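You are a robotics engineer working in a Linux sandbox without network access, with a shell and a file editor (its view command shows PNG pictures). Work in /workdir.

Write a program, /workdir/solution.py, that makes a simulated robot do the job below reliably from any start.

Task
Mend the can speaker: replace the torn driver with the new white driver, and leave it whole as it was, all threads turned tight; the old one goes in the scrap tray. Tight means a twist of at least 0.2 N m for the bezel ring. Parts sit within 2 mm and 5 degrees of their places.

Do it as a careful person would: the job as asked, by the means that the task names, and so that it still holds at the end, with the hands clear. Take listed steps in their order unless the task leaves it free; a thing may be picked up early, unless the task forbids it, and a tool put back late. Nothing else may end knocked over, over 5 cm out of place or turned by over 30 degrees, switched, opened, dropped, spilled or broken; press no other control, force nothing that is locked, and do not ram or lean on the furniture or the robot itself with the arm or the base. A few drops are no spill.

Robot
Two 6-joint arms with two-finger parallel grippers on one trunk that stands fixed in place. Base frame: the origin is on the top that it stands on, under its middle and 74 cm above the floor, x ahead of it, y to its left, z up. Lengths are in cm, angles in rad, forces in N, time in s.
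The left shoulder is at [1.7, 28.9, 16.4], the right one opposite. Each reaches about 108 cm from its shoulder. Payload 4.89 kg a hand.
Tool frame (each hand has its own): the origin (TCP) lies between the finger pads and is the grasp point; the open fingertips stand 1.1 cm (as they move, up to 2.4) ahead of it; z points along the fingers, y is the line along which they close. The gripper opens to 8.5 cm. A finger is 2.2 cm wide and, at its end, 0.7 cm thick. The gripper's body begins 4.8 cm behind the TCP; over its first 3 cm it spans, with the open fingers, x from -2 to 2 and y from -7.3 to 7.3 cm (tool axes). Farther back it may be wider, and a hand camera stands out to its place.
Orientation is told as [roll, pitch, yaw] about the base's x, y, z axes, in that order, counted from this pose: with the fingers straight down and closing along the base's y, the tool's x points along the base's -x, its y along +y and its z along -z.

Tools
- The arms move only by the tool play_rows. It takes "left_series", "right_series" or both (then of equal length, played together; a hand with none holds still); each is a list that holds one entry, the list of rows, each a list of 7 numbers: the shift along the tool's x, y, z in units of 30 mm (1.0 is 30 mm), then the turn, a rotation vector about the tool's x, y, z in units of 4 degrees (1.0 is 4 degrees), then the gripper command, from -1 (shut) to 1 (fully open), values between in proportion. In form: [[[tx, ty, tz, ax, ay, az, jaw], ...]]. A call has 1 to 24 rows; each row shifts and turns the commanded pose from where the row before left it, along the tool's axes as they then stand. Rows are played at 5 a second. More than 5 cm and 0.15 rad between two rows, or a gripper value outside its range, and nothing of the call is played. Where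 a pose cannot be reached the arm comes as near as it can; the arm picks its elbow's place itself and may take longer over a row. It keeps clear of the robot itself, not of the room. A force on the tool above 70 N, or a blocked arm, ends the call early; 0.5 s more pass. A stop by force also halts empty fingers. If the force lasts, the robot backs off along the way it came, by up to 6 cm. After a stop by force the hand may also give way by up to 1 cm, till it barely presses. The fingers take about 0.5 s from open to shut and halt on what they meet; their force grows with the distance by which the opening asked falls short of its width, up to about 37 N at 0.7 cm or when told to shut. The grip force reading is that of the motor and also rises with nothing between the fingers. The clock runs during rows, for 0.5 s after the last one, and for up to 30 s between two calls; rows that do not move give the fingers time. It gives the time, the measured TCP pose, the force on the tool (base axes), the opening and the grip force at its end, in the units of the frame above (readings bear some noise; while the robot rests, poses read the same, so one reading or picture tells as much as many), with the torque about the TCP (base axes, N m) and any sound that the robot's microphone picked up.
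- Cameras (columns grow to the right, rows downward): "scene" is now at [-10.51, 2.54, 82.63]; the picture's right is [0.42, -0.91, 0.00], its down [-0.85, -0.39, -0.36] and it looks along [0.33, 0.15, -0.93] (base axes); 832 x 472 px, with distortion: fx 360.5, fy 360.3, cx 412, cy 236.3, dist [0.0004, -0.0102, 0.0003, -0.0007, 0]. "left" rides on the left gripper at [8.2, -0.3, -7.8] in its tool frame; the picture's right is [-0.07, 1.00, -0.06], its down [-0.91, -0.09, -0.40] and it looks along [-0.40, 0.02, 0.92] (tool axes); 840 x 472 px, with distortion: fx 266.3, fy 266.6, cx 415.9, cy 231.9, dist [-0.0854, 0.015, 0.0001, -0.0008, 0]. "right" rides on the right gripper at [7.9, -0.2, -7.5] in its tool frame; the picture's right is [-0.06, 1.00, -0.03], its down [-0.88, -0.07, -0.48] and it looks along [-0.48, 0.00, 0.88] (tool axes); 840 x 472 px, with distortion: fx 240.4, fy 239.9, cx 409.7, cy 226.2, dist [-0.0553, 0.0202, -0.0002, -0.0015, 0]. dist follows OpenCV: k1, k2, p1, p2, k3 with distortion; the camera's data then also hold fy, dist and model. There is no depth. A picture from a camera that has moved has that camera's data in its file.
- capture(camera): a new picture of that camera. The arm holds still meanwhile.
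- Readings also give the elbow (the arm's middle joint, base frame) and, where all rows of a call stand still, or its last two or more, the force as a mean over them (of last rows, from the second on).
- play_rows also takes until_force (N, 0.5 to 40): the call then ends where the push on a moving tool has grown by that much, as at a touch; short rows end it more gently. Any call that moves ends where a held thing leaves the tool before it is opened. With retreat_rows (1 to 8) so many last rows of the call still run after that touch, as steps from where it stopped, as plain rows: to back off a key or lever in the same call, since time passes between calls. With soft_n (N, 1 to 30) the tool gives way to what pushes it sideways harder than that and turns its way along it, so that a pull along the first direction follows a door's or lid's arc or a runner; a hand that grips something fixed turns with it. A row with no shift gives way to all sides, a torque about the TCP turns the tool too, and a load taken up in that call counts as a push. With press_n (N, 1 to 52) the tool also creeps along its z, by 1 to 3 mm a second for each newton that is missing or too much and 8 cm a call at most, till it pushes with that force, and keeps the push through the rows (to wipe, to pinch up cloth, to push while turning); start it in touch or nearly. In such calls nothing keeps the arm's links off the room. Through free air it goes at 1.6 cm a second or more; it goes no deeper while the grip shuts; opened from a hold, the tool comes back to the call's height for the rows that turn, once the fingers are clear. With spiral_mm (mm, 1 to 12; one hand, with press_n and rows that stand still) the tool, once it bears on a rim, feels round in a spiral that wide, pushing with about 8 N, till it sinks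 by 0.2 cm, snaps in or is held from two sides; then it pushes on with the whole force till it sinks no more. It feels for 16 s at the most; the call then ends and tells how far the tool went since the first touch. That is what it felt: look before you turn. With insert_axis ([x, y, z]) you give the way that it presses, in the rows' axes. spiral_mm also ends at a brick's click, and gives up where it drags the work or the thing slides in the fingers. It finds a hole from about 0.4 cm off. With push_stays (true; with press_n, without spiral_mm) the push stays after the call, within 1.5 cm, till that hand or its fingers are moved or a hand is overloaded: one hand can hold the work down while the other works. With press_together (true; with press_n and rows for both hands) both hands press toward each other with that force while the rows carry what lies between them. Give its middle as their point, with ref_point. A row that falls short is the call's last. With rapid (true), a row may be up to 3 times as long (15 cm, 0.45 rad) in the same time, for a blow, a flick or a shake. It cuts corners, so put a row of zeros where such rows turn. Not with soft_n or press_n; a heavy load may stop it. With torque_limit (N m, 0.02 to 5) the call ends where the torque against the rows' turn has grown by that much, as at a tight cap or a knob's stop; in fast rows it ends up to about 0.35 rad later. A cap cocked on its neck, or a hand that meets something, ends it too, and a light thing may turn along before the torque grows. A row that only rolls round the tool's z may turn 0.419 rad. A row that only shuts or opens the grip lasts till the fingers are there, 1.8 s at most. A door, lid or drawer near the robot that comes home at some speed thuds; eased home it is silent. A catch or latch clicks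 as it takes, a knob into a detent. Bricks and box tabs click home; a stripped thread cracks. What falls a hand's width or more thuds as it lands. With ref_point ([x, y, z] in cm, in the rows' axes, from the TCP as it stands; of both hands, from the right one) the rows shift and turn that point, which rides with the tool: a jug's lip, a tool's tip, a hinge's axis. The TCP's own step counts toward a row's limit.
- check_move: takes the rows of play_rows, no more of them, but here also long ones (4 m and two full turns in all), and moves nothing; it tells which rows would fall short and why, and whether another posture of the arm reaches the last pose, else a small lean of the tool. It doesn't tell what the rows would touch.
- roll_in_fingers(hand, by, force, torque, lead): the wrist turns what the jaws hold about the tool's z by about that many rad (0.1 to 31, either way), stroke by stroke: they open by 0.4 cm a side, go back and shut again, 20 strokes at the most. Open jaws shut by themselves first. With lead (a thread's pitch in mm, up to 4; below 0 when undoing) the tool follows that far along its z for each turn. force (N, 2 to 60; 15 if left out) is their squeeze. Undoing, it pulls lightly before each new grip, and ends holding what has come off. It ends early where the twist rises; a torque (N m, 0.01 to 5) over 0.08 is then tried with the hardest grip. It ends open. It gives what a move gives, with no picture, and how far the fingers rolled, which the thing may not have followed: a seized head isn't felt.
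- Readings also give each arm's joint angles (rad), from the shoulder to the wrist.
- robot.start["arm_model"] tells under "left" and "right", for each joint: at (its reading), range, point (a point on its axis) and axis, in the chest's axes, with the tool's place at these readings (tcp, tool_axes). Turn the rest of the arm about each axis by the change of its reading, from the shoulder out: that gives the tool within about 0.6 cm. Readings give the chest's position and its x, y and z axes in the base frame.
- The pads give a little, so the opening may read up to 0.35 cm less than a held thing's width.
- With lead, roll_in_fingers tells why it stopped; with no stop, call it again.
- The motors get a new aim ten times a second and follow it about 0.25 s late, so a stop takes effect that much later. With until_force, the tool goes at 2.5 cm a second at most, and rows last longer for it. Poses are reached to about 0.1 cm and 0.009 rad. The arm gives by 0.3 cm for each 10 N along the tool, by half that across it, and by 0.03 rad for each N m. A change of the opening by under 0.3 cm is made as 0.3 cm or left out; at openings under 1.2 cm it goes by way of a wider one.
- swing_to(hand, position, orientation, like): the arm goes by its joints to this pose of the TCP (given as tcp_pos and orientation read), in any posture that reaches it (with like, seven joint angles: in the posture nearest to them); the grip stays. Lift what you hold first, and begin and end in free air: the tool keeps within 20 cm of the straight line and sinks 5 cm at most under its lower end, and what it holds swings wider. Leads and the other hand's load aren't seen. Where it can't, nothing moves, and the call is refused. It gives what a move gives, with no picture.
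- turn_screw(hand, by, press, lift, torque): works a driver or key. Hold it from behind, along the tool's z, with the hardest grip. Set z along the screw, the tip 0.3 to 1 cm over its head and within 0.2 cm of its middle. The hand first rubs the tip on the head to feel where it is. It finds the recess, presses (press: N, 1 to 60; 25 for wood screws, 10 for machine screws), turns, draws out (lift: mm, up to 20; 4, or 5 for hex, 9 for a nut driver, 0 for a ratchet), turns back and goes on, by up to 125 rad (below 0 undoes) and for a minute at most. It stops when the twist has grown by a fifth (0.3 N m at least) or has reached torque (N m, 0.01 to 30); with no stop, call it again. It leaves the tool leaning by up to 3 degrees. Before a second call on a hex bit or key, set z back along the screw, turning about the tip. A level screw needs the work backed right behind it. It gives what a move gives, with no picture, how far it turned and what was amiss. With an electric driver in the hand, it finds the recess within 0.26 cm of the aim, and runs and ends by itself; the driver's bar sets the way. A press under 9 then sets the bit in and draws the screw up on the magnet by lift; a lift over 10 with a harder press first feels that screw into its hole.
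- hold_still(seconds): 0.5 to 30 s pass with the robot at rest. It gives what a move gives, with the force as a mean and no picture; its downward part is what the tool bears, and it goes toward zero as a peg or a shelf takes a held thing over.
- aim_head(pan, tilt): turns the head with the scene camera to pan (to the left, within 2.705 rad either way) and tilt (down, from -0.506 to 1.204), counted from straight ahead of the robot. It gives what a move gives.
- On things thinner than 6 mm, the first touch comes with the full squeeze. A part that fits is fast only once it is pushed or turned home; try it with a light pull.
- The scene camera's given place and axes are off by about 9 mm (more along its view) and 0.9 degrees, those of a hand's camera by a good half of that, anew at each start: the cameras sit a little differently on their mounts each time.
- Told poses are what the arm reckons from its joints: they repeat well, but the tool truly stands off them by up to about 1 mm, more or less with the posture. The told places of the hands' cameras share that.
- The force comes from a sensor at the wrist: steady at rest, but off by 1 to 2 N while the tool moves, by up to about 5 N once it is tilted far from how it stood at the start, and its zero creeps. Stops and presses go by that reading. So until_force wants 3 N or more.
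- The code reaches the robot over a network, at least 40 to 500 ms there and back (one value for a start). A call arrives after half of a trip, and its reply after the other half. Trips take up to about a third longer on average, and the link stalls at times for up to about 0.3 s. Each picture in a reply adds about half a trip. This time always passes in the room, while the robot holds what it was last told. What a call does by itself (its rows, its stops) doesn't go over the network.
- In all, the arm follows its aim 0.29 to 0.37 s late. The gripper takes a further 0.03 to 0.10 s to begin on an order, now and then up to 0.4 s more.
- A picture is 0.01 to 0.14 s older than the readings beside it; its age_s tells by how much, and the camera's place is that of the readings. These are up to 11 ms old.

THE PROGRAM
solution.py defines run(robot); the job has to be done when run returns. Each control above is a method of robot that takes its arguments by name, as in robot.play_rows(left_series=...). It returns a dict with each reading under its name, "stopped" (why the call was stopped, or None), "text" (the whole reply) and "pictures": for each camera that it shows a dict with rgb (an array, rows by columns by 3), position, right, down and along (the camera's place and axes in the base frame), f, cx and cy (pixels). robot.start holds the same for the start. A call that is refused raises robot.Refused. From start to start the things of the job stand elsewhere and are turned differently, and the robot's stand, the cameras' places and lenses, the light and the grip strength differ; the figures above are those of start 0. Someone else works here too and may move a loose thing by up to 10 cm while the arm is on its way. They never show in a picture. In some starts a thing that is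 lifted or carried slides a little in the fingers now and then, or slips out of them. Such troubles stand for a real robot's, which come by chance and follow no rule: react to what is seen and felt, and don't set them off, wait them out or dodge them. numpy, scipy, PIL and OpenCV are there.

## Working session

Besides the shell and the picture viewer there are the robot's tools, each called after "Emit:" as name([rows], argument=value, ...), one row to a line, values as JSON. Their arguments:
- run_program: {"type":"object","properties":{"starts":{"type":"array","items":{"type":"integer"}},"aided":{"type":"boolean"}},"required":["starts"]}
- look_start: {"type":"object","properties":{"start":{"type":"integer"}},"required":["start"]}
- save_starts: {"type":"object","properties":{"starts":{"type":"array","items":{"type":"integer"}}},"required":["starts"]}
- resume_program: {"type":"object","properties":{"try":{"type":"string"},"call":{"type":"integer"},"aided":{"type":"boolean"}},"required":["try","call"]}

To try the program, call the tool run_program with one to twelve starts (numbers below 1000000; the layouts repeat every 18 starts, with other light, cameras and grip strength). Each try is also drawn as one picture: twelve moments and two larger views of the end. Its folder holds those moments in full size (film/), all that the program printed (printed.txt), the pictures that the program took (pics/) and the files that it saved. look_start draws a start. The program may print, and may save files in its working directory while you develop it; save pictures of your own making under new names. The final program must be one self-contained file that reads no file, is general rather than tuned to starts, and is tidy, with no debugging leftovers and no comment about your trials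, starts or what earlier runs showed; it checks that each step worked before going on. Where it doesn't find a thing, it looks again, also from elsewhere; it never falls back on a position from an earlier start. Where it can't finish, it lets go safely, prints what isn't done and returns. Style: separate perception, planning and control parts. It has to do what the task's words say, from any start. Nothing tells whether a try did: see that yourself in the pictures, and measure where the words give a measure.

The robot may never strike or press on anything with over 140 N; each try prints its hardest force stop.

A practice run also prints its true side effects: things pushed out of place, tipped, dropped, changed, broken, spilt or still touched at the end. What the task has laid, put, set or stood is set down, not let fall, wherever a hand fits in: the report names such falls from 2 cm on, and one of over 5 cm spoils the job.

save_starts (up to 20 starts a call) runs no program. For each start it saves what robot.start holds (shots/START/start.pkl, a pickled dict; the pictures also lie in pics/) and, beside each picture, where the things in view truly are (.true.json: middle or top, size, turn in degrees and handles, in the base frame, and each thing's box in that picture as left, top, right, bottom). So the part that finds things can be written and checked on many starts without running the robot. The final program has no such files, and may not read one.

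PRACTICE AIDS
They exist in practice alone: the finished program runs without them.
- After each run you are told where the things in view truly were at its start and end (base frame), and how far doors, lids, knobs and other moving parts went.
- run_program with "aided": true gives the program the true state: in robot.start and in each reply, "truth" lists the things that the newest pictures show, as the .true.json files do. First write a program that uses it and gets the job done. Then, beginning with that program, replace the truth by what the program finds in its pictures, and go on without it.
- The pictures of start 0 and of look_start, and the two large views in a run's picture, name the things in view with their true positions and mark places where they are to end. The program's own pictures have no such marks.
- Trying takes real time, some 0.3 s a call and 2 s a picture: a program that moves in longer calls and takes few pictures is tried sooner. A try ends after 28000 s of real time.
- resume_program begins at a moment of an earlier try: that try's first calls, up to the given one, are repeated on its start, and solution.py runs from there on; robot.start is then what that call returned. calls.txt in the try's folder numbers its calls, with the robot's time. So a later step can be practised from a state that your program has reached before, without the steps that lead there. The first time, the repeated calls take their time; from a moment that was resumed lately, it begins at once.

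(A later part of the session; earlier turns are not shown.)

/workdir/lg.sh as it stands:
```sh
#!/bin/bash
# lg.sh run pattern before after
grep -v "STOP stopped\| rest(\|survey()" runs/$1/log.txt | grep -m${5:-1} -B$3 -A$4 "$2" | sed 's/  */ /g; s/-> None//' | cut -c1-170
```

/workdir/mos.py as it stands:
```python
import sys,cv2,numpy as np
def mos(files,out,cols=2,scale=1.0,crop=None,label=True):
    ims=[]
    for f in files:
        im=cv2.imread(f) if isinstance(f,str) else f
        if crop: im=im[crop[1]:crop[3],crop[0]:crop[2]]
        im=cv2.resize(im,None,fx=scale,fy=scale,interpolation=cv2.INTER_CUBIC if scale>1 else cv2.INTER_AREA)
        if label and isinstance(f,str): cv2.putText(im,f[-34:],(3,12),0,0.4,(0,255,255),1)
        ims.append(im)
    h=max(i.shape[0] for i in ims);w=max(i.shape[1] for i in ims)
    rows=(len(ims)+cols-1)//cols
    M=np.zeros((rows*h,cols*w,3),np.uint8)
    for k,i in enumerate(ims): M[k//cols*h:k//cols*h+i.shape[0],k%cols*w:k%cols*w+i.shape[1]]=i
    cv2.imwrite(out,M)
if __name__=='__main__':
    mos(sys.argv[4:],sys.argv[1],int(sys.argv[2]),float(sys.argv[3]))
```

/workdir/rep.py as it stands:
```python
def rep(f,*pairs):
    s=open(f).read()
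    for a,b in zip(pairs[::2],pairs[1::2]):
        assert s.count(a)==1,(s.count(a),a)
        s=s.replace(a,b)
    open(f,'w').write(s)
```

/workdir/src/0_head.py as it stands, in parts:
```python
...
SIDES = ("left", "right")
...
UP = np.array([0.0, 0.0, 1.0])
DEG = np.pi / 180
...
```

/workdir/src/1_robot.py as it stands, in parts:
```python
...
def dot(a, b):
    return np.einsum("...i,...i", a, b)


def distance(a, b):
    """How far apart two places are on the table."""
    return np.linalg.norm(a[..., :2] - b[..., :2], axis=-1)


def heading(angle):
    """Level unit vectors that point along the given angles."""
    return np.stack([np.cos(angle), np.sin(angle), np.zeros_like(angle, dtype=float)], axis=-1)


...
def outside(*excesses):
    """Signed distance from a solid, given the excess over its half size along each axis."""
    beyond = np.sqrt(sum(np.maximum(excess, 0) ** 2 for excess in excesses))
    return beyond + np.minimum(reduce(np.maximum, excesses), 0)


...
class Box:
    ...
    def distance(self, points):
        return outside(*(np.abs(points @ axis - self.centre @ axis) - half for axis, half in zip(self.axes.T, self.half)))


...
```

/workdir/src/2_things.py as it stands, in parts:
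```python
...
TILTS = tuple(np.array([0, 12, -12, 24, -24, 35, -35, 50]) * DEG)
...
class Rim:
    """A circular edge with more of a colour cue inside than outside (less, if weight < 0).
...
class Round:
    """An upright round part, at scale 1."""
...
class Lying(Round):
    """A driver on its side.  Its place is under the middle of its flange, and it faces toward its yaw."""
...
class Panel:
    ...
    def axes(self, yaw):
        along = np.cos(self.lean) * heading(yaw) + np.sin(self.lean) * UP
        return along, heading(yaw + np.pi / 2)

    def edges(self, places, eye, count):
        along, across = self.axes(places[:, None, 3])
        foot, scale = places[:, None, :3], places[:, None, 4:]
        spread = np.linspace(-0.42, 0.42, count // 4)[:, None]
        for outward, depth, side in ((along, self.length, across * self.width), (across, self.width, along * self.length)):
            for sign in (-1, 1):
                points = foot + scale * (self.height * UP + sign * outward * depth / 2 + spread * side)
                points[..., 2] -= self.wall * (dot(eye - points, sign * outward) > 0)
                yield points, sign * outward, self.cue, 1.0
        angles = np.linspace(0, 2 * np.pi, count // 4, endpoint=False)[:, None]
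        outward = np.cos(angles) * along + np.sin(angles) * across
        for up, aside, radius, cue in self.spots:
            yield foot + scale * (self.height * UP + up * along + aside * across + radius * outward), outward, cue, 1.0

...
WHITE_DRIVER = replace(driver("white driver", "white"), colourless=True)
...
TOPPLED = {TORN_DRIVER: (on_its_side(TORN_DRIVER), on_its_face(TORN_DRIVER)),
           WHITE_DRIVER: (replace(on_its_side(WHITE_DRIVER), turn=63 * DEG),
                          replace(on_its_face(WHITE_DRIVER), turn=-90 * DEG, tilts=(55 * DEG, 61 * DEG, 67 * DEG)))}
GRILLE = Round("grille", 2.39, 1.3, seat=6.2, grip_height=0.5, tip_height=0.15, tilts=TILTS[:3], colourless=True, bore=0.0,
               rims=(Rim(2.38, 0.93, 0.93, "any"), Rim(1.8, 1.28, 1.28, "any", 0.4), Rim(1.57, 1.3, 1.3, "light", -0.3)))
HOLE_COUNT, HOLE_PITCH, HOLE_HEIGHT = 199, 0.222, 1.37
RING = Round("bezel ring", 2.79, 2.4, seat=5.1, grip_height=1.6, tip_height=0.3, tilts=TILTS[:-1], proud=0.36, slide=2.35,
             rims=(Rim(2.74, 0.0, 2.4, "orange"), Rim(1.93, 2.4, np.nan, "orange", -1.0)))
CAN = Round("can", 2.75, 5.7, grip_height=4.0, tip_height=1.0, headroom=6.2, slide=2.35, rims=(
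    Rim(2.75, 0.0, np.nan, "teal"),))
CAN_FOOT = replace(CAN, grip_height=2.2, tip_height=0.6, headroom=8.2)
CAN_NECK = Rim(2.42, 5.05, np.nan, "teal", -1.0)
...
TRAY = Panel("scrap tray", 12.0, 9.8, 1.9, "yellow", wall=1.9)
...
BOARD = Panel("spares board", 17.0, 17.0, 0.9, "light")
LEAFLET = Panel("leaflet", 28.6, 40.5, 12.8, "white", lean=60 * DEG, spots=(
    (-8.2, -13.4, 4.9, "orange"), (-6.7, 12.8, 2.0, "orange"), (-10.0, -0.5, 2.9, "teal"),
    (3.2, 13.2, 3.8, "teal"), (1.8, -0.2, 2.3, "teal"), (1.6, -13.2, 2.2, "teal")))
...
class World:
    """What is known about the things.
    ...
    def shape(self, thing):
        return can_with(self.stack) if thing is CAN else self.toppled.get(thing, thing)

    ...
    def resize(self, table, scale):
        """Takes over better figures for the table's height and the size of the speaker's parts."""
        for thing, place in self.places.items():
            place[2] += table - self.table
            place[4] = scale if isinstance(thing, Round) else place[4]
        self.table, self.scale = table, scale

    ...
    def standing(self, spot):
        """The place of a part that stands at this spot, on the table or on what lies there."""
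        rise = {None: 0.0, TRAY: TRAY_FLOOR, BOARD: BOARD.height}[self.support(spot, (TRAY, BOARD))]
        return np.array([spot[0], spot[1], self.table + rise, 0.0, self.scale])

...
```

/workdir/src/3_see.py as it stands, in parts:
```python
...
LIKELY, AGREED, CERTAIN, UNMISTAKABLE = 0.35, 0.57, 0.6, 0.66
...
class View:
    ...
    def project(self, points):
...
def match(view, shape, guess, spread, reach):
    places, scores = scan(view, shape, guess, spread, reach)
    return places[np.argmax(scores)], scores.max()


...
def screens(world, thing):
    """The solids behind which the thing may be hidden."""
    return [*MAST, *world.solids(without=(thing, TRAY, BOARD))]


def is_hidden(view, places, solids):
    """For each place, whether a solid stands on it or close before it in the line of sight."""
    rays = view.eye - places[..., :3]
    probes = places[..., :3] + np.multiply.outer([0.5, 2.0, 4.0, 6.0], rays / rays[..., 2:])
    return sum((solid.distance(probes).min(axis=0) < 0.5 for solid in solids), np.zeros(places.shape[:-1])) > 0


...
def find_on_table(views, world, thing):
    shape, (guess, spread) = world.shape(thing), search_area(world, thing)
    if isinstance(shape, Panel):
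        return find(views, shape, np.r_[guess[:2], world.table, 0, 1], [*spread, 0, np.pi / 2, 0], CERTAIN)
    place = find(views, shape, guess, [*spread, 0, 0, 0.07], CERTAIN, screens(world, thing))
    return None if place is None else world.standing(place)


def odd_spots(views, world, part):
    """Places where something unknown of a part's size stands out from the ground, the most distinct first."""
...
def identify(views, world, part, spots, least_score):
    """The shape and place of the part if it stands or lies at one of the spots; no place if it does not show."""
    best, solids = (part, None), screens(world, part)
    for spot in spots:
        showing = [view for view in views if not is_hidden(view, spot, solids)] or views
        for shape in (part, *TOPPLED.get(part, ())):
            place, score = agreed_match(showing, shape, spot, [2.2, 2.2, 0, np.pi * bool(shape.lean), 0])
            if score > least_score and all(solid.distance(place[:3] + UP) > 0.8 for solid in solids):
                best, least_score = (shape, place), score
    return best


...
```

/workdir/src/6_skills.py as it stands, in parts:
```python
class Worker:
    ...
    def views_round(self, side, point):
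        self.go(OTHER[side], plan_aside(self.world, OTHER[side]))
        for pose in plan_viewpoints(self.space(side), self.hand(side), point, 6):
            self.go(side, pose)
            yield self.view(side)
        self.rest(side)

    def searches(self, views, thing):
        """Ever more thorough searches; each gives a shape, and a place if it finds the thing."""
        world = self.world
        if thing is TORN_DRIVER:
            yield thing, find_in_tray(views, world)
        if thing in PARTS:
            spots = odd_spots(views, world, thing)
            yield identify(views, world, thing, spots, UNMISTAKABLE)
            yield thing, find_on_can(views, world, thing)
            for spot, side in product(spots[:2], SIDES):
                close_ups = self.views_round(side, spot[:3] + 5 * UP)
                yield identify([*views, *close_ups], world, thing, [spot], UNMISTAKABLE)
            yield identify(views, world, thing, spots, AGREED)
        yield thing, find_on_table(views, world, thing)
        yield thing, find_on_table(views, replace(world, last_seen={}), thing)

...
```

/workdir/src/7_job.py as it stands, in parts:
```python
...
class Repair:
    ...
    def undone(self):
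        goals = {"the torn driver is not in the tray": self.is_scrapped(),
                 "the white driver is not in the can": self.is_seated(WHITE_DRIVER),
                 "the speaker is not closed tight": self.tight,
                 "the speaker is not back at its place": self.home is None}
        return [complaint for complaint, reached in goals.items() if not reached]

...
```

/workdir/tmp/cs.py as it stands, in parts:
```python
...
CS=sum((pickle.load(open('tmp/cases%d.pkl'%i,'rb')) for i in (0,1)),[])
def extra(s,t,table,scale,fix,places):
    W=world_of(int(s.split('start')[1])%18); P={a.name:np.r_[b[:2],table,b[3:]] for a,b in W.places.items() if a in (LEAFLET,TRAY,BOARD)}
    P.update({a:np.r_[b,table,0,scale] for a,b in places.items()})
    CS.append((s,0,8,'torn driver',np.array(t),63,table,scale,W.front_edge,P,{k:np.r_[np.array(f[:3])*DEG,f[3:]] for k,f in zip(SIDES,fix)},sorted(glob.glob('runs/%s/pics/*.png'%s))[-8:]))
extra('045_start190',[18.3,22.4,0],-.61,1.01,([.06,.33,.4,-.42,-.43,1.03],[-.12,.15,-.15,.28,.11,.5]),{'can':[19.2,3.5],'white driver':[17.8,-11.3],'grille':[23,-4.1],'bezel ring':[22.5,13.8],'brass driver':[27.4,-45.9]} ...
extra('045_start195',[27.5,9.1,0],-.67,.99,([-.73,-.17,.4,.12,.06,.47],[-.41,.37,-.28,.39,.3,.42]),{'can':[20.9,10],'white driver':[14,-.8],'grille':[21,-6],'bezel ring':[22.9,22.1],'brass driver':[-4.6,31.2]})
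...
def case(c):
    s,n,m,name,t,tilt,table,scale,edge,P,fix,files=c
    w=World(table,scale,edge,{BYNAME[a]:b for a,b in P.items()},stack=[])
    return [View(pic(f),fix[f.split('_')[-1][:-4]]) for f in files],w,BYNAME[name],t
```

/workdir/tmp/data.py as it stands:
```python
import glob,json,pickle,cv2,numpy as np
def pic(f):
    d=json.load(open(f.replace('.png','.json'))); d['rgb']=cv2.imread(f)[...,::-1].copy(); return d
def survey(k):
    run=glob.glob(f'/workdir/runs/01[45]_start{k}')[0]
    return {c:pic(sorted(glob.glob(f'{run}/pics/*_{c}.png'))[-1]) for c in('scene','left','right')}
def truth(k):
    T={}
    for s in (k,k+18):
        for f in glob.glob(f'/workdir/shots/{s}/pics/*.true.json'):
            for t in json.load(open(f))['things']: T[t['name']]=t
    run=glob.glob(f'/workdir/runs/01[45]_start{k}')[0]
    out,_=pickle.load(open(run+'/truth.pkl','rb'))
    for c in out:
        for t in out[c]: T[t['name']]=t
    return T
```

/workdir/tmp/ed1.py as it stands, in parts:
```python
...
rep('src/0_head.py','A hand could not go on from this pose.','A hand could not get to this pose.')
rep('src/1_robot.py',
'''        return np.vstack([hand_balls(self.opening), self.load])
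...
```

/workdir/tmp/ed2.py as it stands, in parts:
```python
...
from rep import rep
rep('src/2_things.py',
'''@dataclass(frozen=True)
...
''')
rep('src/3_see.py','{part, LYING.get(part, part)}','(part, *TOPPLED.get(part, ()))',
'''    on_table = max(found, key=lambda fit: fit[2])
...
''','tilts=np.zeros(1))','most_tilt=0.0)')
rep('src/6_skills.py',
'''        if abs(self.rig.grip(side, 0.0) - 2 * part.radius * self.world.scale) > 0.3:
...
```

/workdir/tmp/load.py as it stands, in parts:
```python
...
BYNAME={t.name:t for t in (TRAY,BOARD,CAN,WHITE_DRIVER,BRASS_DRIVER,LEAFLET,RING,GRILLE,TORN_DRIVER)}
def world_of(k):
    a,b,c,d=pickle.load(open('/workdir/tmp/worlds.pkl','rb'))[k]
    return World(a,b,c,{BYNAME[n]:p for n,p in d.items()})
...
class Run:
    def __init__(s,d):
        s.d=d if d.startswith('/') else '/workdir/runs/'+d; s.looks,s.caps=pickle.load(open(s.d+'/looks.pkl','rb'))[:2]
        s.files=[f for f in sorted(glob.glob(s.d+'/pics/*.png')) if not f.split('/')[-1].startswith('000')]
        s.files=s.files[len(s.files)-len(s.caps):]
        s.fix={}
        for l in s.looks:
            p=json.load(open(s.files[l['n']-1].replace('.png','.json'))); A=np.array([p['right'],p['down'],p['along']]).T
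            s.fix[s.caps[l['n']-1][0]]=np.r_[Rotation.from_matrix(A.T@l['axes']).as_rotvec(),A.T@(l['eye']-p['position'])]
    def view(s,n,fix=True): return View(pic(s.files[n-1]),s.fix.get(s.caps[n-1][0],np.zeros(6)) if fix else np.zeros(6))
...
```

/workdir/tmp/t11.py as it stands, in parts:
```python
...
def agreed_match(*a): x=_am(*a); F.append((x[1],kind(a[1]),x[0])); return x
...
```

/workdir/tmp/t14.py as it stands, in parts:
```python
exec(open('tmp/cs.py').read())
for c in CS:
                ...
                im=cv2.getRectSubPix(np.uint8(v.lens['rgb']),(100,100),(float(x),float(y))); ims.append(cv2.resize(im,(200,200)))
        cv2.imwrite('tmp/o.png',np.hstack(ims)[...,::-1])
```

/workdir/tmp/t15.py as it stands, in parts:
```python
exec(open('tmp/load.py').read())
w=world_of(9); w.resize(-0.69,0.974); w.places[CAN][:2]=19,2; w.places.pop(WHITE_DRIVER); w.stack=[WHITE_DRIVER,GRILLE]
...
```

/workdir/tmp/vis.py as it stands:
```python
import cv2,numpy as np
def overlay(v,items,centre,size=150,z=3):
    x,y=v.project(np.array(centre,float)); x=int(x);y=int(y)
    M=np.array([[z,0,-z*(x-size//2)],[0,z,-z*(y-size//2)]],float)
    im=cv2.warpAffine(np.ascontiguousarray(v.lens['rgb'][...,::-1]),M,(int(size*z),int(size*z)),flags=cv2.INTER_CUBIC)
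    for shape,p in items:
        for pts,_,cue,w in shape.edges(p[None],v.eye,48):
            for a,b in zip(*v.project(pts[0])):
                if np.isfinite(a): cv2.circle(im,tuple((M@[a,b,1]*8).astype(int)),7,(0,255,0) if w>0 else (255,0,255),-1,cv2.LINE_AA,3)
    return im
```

View /workdir/runs/050_start211/film.png

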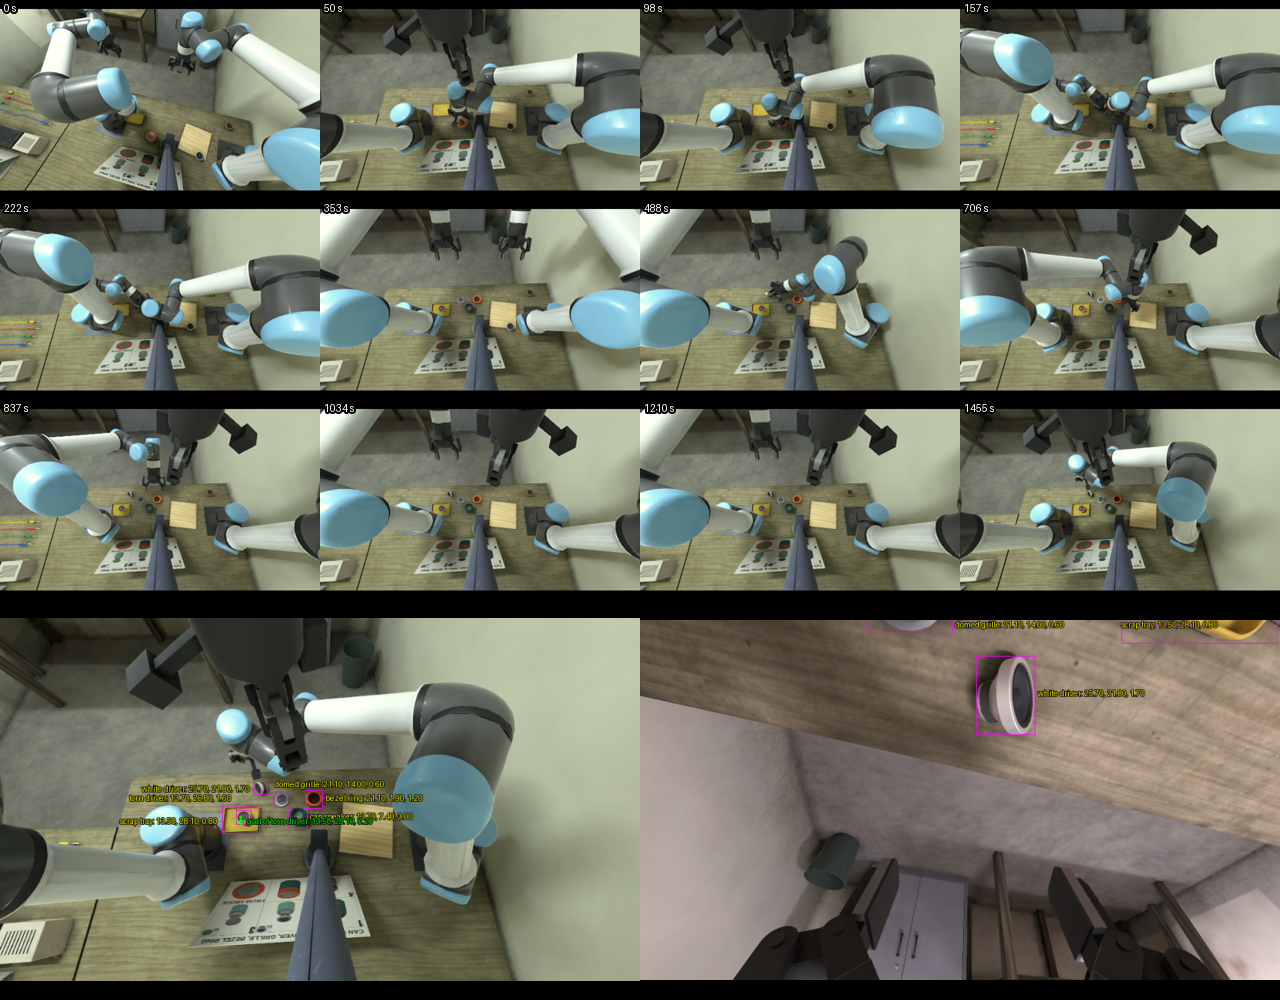

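```bash
cd /workdir && grep -m3 "Carry" runs/050_start211/log.txt | sed 's/  */ /g' | head -1; grep "truth white\|shut_on(.*white" runs/050_start211/log.txt | sed 's/  */ /g' | cut -c1-110; cat > tmp/t16.py <<'E'
exec(open('tmp/load.py').read())
r=Run('050_start211'); idx=[n for n,c in enumerate(r.caps,1) if c[1].get('white driver',{}).get('centre',[0])[0]>25]
print(idx[0],idx[-1]); ims=[]; sh=TOPPLED[WHITE_DRIVER][0]
for n in idx[:24]:
    v=r.view(n); p=np.array([25.7,22.5,-.13,np.pi/2,1.11]); q,s=match(v,sh,p,[.8,.8,0,.5,0],.2)
    x,y=v.project(p[:3]+2*UP); d=np.linalg.norm(v.eye-p[:3])
    if not np.isfinite(x): continue
    k=int(v.lens['f']*9/d); im=cv2.resize(cv2.getRectSubPix(np.uint8(v.lens['rgb']),(k,k),(float(x),float(y))),(160,160),interpolation=cv2.INTER_CUBIC)
    cv2.putText(im,'%.2f %d,%d,%d'%(s,*(v.eye-p[:3])),(2,12),0,.42,(255,255,0)); ims.append(im)
ims+=[ims[0]*0]*(-len(ims)%8); cv2.imwrite('tmp/o.png',np.vstack([np.hstack(ims[i:i+8]) for i in range(0,len(ims),8)])[...,::-1])
E
python3 tmp/t16.py
```

```text
 65.0 #47 move(can Carry(right* t12 25>25 [15. 8. -0.13]))
 366.3 #205 shut_on(left white driver) -> None w 4.80 [ 1.56 -20.39 5.06 0. 0.21] [-0.5 1.1 0.5]
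 380.4 #213 truth white driver [8.2, -2.3, 1.3] yaw -66.0 tilt 180
 415.9 #241 shut_on(right white driver) -> None w 2.92 [ 8.91 -2.62 4.01 -0.43 0.42] [-0.1 1.2 -0.8]
 436.8 #255 truth white driver [23.0, -6.0, 1.3] yaw -66.0 tilt 180
 475.9 #282 shut_on(right white driver) -> None w 2.92 [22.86 -4.8 3.86 -1.49 -0.61] [ 0.4 -2. 3.4]
 499.4 #296 truth white driver [25.7, 21.8, 1.7] yaw 93.0 tilt 63
58 299Traceback (most recent call last):
  File "/workdir/tmp/t16.py", line 10, in <module>
    ims+=[ims[0]*0]*(-len(ims)%8); cv2.imwrite('tmp/o.png',np.vstack([np.hstack(ims[i:i+8]) for i in range(0,len(ims),8)])[...,::-1])
          ~~~^^^
IndexError: list index out of range
```

View /workdir/tmp/o.png

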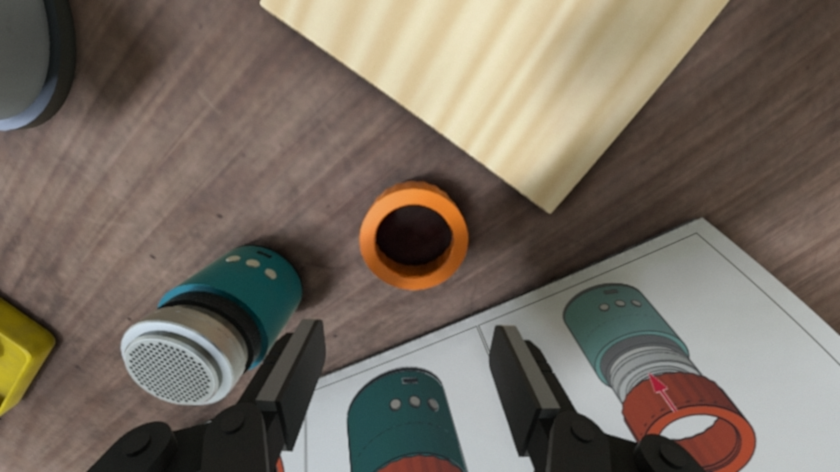

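```bash
cd /workdir && ls runs/050_start211/pics/*.png | wc -l; ls runs/050_start211/pics/*.png | sed -n '1,5p;$p' | xargs -n1 basename | tr '\n' ' '; sed -i 's/s.files=s.files\[len(s.files)-len(s.caps):\]/s.files=s.files[max(len(s.files)-len(s.caps),0):]/' tmp/load.py; python3 tmp/t16.py
```

```text
303
000_left.png 000_right.png 000_scene.png 007_scene.png 008_left.png 961_right.png 58 299Traceback (most recent call last):
  File "/workdir/tmp/t16.py", line 10, in <module>
    ims+=[ims[0]*0]*(-len(ims)%8); cv2.imwrite('tmp/o.png',np.vstack([np.hstack(ims[i:i+8]) for i in range(0,len(ims),8)])[...,::-1])
          ~~~^^^
IndexError: list index out of range
```

View /workdir/tmp/o.png

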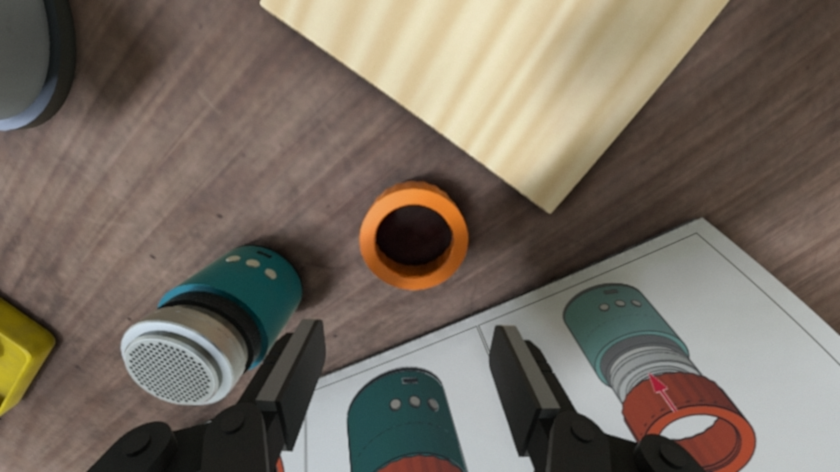

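```bash
cd /workdir && sed -i 's/s.files=s.files\[max(len(s.files)-len(s.caps),0):\]/s.files=s.files[len(s.files)-len(s.caps):] if len(s.files)>len(s.caps)+1 else s.files/' tmp/load.py; python3 tmp/t16.py && echo drawn
```

```text
58 299
drawn
```

View /workdir/tmp/o.png

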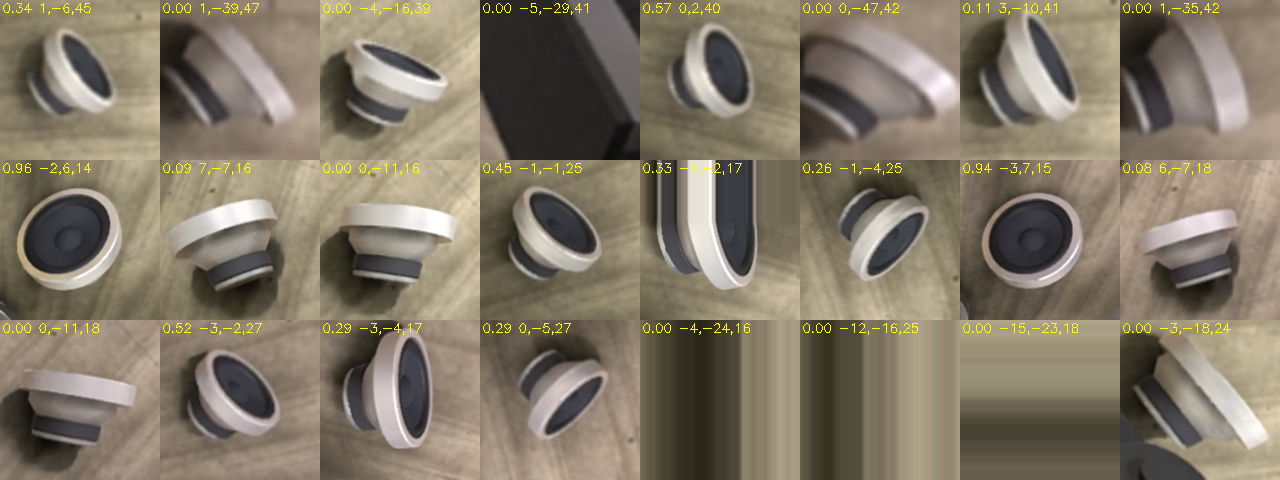

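```bash
cd /workdir && cat > tmp/t17.py <<'E'
exec(open('tmp/cs.py').read())
r=Run('050_start211'); W=world_of(13); P={a.name:np.r_[b[:2],-.13,b[3:]] for a,b in W.places.items() if a in (LEAFLET,TRAY,BOARD)}
P.update({a:np.r_[b,-.13,0,1.11] for a,b in {'can':[13.7,7.4],'grille':[21.1,14],'bezel ring':[21.1,1.9],'torn driver':[13.7,26.8]}.items()})
CS.append(('050_start211',58,8,'white driver',np.array([25.7,21.8,0]),63,-.13,1.11,W.front_edge,P,r.fix,r.files[57:65]))
mode=sys.argv[1]
def edges(self, places, eye, count):
    foot, yaw, scale = places[:, None, :3], places[:, None, 3], places[:, None, 4:]
    axis, across = np.sin(self.lean) * heading(yaw) + np.cos(self.lean) * UP, heading(yaw + np.pi / 2)
    angles = np.linspace(0, 2 * np.pi, count, endpoint=False)[:, None]
    outward = np.cos(angles) * across + np.sin(angles) * np.cross(axis, across)
    middle = foot + scale * self.grip_height * UP
    sight = (eye - middle) / np.linalg.norm(eye - middle, axis=-1, keepdims=True)
    frontal, facing = dot(sight, axis)[..., None], dot(sight, outward)[..., None]
    rim, = self.rims
    step = outward / np.sqrt(1.02 - facing**2) if 'n' in mode else outward
    yield middle + scale * np.where(frontal > 0.2, 0.28 * axis + rim.radius * outward, np.nan), step, rim.cue, rim.weight
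    if 'k' in mode:
        yield middle + scale * np.where((facing > 0.3) & (frontal < 0.5), 1.25 * outward - 1.42 * axis, np.nan), -1.5*axis, rim.cue, 1.0
    if 's' in mode:
        yield middle + scale * np.where(np.abs(facing) < 0.5, self.radius * outward, np.nan), 1.5*outward, rim.cue, 1.0
    if 'f' in mode:
        yield middle + scale * np.where((facing > 0.3) & (frontal <= 0.2), self.radius * outward + .28*axis, np.nan), 1.5*axis, rim.cue, 1.0
Lying.edges=edges
out=[];F=[];T=[]
for c in CS:
    if c[5]!=63: continue
    V,w,part,t=case(c); S=odd_spots(V,w,part); sh=TOPPLED[part][0]; sol=screens(w,part); R=[]; t0=time.time()
    for s in S:
        p,x=agreed_match([v for v in V if not is_hidden(v,s,sol)] or V,sh,s,[2.2,2.2,0,np.pi,0])
        if all(o.distance(p[:3]+UP)>.8 for o in sol): R.append((x,distance(p,t),p[3]))
    T.append(time.time()-t0); tr=max([x for x in R if x[1]<3],default=(0,0,0)); out.append('%s%d/%d'%(part.name[0],100*tr[0],tr[2]/DEG%360)); F.append(max(x[0] for x in R if x[1]>3))
print(mode,'%.1fs'%np.mean(T),*out,'\n  false',(100*np.sort(F)[::-1][:12]).astype(int))
E
for p in "0 n" "nk nksf"; do for m in $p; do python3 tmp/t17.py $m & done; wait; done
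```

```text
0 2.5s t67/351 w94/127 t84/273 w92/66 w82/339 t73/298 t88/318 w83/24 t65/49 t83/53 w83/314 w91/277 w95/347 w94/310 w86/4 t86/347 t81/37 w87/318 w90/265 w92/285 w84/136 w85/136 w90/70 w81/49 w94/302 w89/227 w86/289 w82/326 t67/37 w68/136 w51/244 w0/0 t75/45 t85/41 w83/306 w89/156 w77/215 t81/103 w76/156 w87/156 t45/156 w79/227 w85/123 w86/127 w70/41 w87/90 w80/107 w88/103 t71/298 t86/293 w88/136 w88/61 t81/306 t61/182 w50/269 
  false [58 55 55 54 53 52 51 51 51 51 50 50]
n 2.7s t75/351 w95/123 t85/269 w93/66 w85/343 t79/298 t90/322 w87/24 t72/49 t86/53 w85/314 w92/277 w96/347 w94/310 w89/4 t89/347 t85/37 w88/318 w91/265 w93/285 w89/136 w90/136 w92/74 w84/49 w95/302 w92/223 w90/289 w86/326 t73/33 w77/136 w54/236 w0/0 t80/45 t87/41 w84/306 w92/156 w85/215 t84/103 w84/156 w92/156 t59/156 w84/227 w88/123 w89/127 w79/41 w88/90 w84/107 w90/103 t74/298 t89/293 w91/136 w89/61 t85/306 t70/182 w51/269 
  false [70 63 61 60 59 59 59 59 59 59 59 59]
nk 4.9s t81/310 w93/298 t89/123 w93/244 w94/165 t89/293 t94/165 w85/203 t94/57 t87/207 w96/152 w87/86 w96/347 w96/144 w89/4 t89/173 t85/37 w95/148 w90/123 w91/127 w88/156 w90/136 w93/74 w85/49 w97/144 w89/28 w91/289 w94/140 t0/0 w77/103 w86/123 w0/0 t93/215 t88/244 w69/140 w98/194 w88/248 t84/103 w87/156 w98/207 t91/148 w88/232 w88/123 w89/127 w71/41 w88/119 w82/132 w87/289 t0/0 t90/293 w91/136 w93/115 t86/306 t0/0 w89/127 
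  false [99 99 99 99 99 99 99 99 99 99 99 99]
Still running in the background as job /tmp/bash_jobs.1000/b6f12c41f1d5 (pid 21170).
```

```bash
cd /workdir && kill -- -$(cat /tmp/bash_jobs.1000/b6f12c41f1d5/pid) 2>/dev/null; python3 - <<'E'
from rep import rep
rep('src/6_skills.py', '''            for spot, side in product(spots[:2], SIDES):
                close_ups = self.views_round(side, spot[:3] + 5 * UP)
                yield identify([*views, *close_ups], world, thing, [spot], UNMISTAKABLE)
''', '''            for spot, side in product(spots[:2], SIDES):
                views = [*views, *self.views_round(side, spot[:3] + 5 * UP)]
                yield identify(views, world, thing, [spot], UNMISTAKABLE)
''')
E
cat > tmp/t18.py <<'E'
exec(open('tmp/cs.py').read())
r=Run('050_start211'); W=world_of(13); P={a:np.r_[b[:2],-.13,b[3:]] for a,b in W.places.items() if a in (LEAFLET,TRAY,BOARD)}
P.update({BYNAME[a]:np.r_[b,-.13,0,1.11] for a,b in {'can':[13.7,7.4],'grille':[21.1,14],'bezel ring':[21.1,1.9],'torn driver':[13.7,26.8]}.items()})
w=World(-.13,1.11,W.front_edge,P,stack=[]); V=[r.view(n) for n in range(58,90)]; S=odd_spots(V[:8],w,WHITE_DRIVER); print(np.array(S)[:3,:2])
for n in (8,14,20): f=identify(V[:n],w,WHITE_DRIVER,S[:1],UNMISTAKABLE); print(n,f[0].lean,f[1])
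t=time.time(); print([round(max(agreed_match([v for v in V if not is_hidden(v,s,screens(w,WHITE_DRIVER))] or V,sh,s,[2.2,2.2,0,np.pi*bool(sh.lean),0])[1] for sh in (WHITE_DRIVER,*TOPPLED[WHITE_DRIVER]))*100) for s in S],time.time()-t)
t=time.time(); print(find_on_table(V,w,WHITE_DRIVER),time.time()-t)
E
timeout 500 python3 tmp/t18.py; ./lg.sh 050_start217 FAIL 3 12 | cut -c1-130;  grep "truth" runs/050_start216/log.txt | sed 's/  */ /g' | grep -v "tilt 0"
```

```text
[[ 26.5 -38.5]
 [ 25.5  20. ]
 [  9.5  30.5]]
8 0.0 None
14 0.0 None
20 0.0 None
[54, 53, 36, 34, 47, 43, 43, 35, 16, 22, 39, 36, 42, 19, 20, 16, 52, 17, 24, 23] 16.042739391326904
[25.   22.9  -0.13  0.    1.11] 49.03202748298645
 342.3 #197 go(left [ 2.12 -14.03 9.98 -0.52 0.42])  
 342.3 #198 sight(white driver)
 342.3 #198 look white driver pic 39 moved [0.34 0.13 0. ] err [-0.06 0.03 0.04] score 0.99
 345.9 #200 FAIL reach_for(left white driver -0.52 0.42) the left hand was held up (stopped in row 8 (left hand): the force on the
 345.9 #200 recover()
 345.9 #200 note_loss()
 345.9 #200 -> False 
 345.9 #200 withdraw()
 345.9 #200 back_off(left)
 350.9 #202 go(left [30. 16. 36. 0. 0.5])  
 352.0 #203 back_off(right)
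 354.7 #204 go(right [ 30. -16. 36. -0. 0.5])  
 354.7 #205 truth white driver [-2.1, -18.7, 1.7] yaw -158.0 tilt 0
 356.6 #207 go(left [24. 4. 30. -0.6 0.4])  
 358.4 #209 go(left [30. 16. 36. 0. 0.5])  
 360.0 #210 go(right [24. -4. 30. 0.6 0.4])  
 381.0 #218 truth white driver [8.5, -20.7, 2.6] yaw 176.0 tilt 63
 469.9 #271 truth white driver [16.8, 10.7, 1.7] yaw -179.0 tilt 63
 661.4 #405 truth bezel ring [19.5, -0.1, 12.0] yaw -55.0 tilt 1
```

```bash
cd /workdir && head -4 tmp/t18.py > tmp/t19.py && cat >> tmp/t19.py <<'E'
sh=TOPPLED[WHITE_DRIVER][0]; p=np.array([25.7,22.5,-.13,np.pi/2,1.11])
for i in (4,8,11,14,17): print(i,*match(V[i],sh,p,[1.2,1.2,0,.5,0],.2),is_hidden(V[i],S[1],screens(w,WHITE_DRIVER)))
for n in (14,20):
  for sp in (2.2,2.9): print(n,sp,*agreed_match(V[:n],sh,S[1],[sp,sp,0,np.pi,0]))
print(*agreed_match(V[:20],sh,p,[.8,.8,0,.5,0]))
D=[]
for c in CS:
    if c[5]!=63: continue
    V,w,part,t=case(c); S=np.array(odd_spots(V,w,part)); s=S[np.argmin(distance(S,t))]
    q,x=agreed_match(V,TOPPLED[part][0],w.standing(t),[1.1,1.1,0,np.pi,0])
    if x>.6: D.append(np.abs(q-s)[:2].max())
print(np.sort(D)[::-1][:14])
E
timeout 500 python3 tmp/t19.py
```

```text
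[[ 26.5 -38.5]
 [ 25.5  20. ]
 [  9.5  30.5]]
4 [25.3  22.5  -0.13  2.03  1.11] 0.5744286179542542 False
8 [25.1  22.7  -0.13  2.03  1.11] 0.9627892374992371 False
11 [25.1  22.5  -0.13  2.03  1.11] 0.45453763008117676 False
14 [25.1  22.7  -0.13  2.03  1.11] 0.9363818168640137 False
17 [25.1  22.5  -0.13  2.03  1.11] 0.5230720043182373 False
14 2.2 [25.5  19.52 -0.13 -1.58  1.11] 0.5075405240058899
14 2.9 [25.14 22.64 -0.13  2.16  1.11] 0.9018352031707764
20 2.2 [25.38 20.   -0.13 -1.58  1.11] 0.5255571206410726
20 2.9 [25.02 22.64 -0.13  2.23  1.11] 0.9581354657808939
[25.1  22.62 -0.13  2.15  1.11] 0.9504830439885458
[1.66 1.56 1.56 1.52 1.36 1.32 1.24 1.2  1.12 0.96 0.94 0.92 0.92 0.84]
```

```bash
cd /workdir && python3 - <<'E'
from rep import rep
rep('src/6_skills.py', '''            spots = odd_spots(views, world, thing)
''','''            spots, close_ups = odd_spots(views, world, thing), []
''','''            for spot, side in product(spots[:2], SIDES):
                views = [*views, *self.views_round(side, spot[:3] + 5 * UP)]
                yield identify(views, world, thing, [spot], UNMISTAKABLE)
            yield identify(views, world, thing, spots, AGREED)
''', '''            for spot, side in product(spots[:3], SIDES):
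                close_ups += self.views_round(side, spot[:3] + 5 * UP)
                yield identify(views + close_ups, world, thing, [spot], UNMISTAKABLE)
            yield identify(views, world, thing, spots, AGREED)
''')
rep('src/3_see.py','[2.2, 2.2, 0, np.pi * bool(shape.lean), 0]','[2.9, 2.9, 0, np.pi * bool(shape.lean), 0]')
rep('src/1_robot.py','''        return outside(*(np.abs(points @ axis - self.centre @ axis) - half for axis, half in zip(self.axes.T, self.half)))
''','''        offsets = (points @ axis - self.centre @ axis for axis in self.axes.T)
        return outside(*(np.abs(offset) - half for offset, half in zip(offsets, self.half)))
''')
rep('src/2_things.py','''        for outward, depth, side in ((along, self.length, across * self.width), (across, self.width, along * self.length)):
            for sign in (-1, 1):
                points = foot + scale * (self.height * UP + sign * outward * depth / 2 + spread * side)
                points[..., 2] -= self.wall * (dot(eye - points, sign * outward) > 0)
                yield points, sign * outward, self.cue, 1.0
''','''        borders = ((along, self.length, across * self.width), (across, self.width, along * self.length))
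        for (outward, depth, side), sign in product(borders, (-1, 1)):
            points = foot + scale * (self.height * UP + sign * outward * depth / 2 + spread * side)
            points[..., 2] -= self.wall * (dot(eye - points, sign * outward) > 0)
            yield points, sign * outward, self.cue, 1.0
''','''GRILLE = Round("grille", 2.39, 1.3, seat=6.2, grip_height=0.5, tip_height=0.15, tilts=TILTS[:3], colourless=True, bore=0.0,
               rims=(Rim(2.38, 0.93, 0.93, "any"), Rim(1.8, 1.28, 1.28, "any", 0.4), Rim(1.57, 1.3, 1.3, "light", -0.3)))
''','''GRILLE = Round(
    "grille", 2.39, 1.3, seat=6.2, grip_height=0.5, tip_height=0.15, tilts=TILTS[:3], colourless=True, bore=0.0,
    rims=(Rim(2.38, 0.93, 0.93, "any"), Rim(1.8, 1.28, 1.28, "any", 0.4), Rim(1.57, 1.3, 1.3, "light", -0.3)))
''','''RING = Round("bezel ring", 2.79, 2.4, seat=5.1, grip_height=1.6, tip_height=0.3, tilts=TILTS[:-1], proud=0.36, slide=2.35,
             rims=(''','''RING = Round(
    "bezel ring", 2.79, 2.4, seat=5.1, grip_height=1.6, tip_height=0.3, tilts=TILTS[:-1], proud=0.36, slide=2.35,
    rims=(''','''CAN = Round("can", 2.75, 5.7, grip_height=4.0, tip_height=1.0, headroom=6.2, slide=2.35, rims=(
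    Rim(2.75''','''CAN = Round(
    "can", 2.75, 5.7, grip_height=4.0, tip_height=1.0, headroom=6.2, slide=2.35,
    rims=(Rim(2.75''')
E
(timeout 570 python3 tmp/t11.py 0 > tmp/d0.txt 2>&1 & timeout 570 python3 tmp/t11.py 1 > tmp/d1.txt 2>&1; wait); cat tmp/d0.txt tmp/d1.txt; ./build.sh log drop
```

```text
045 192 37 torn 0  rank 99 true 0.48 side false 0.91 up cross 0.93 up beze False
045 194 53 whit 0  rank 99 true 0.00  false 0.61 face cross 0.66 face gril True
[4.81 5.24] [0.7  0.86 0.94 0.45 0.53 0.9  0.55 0.64 0.97]
045 184 64 whit 63  rank 0 true 0.52 side false 0.53 face cross 0.64 side beze False
045 186 97 whit 63  rank 99 true 0.00  false 0.48 face cross 0.55 side beze False
045 188 37 torn 12  rank 3 true 0.90 up false 0.93 up cross 0.98 up beze True
045 190 0 torn 63  rank 0 true 0.46 side false 0.51 side cross 0.97 up beze False
[4.79 5.31] [0.68 0.87 0.94 0.43 0.52 0.85 0.55 0.63 0.97]
2041 solution.py
```

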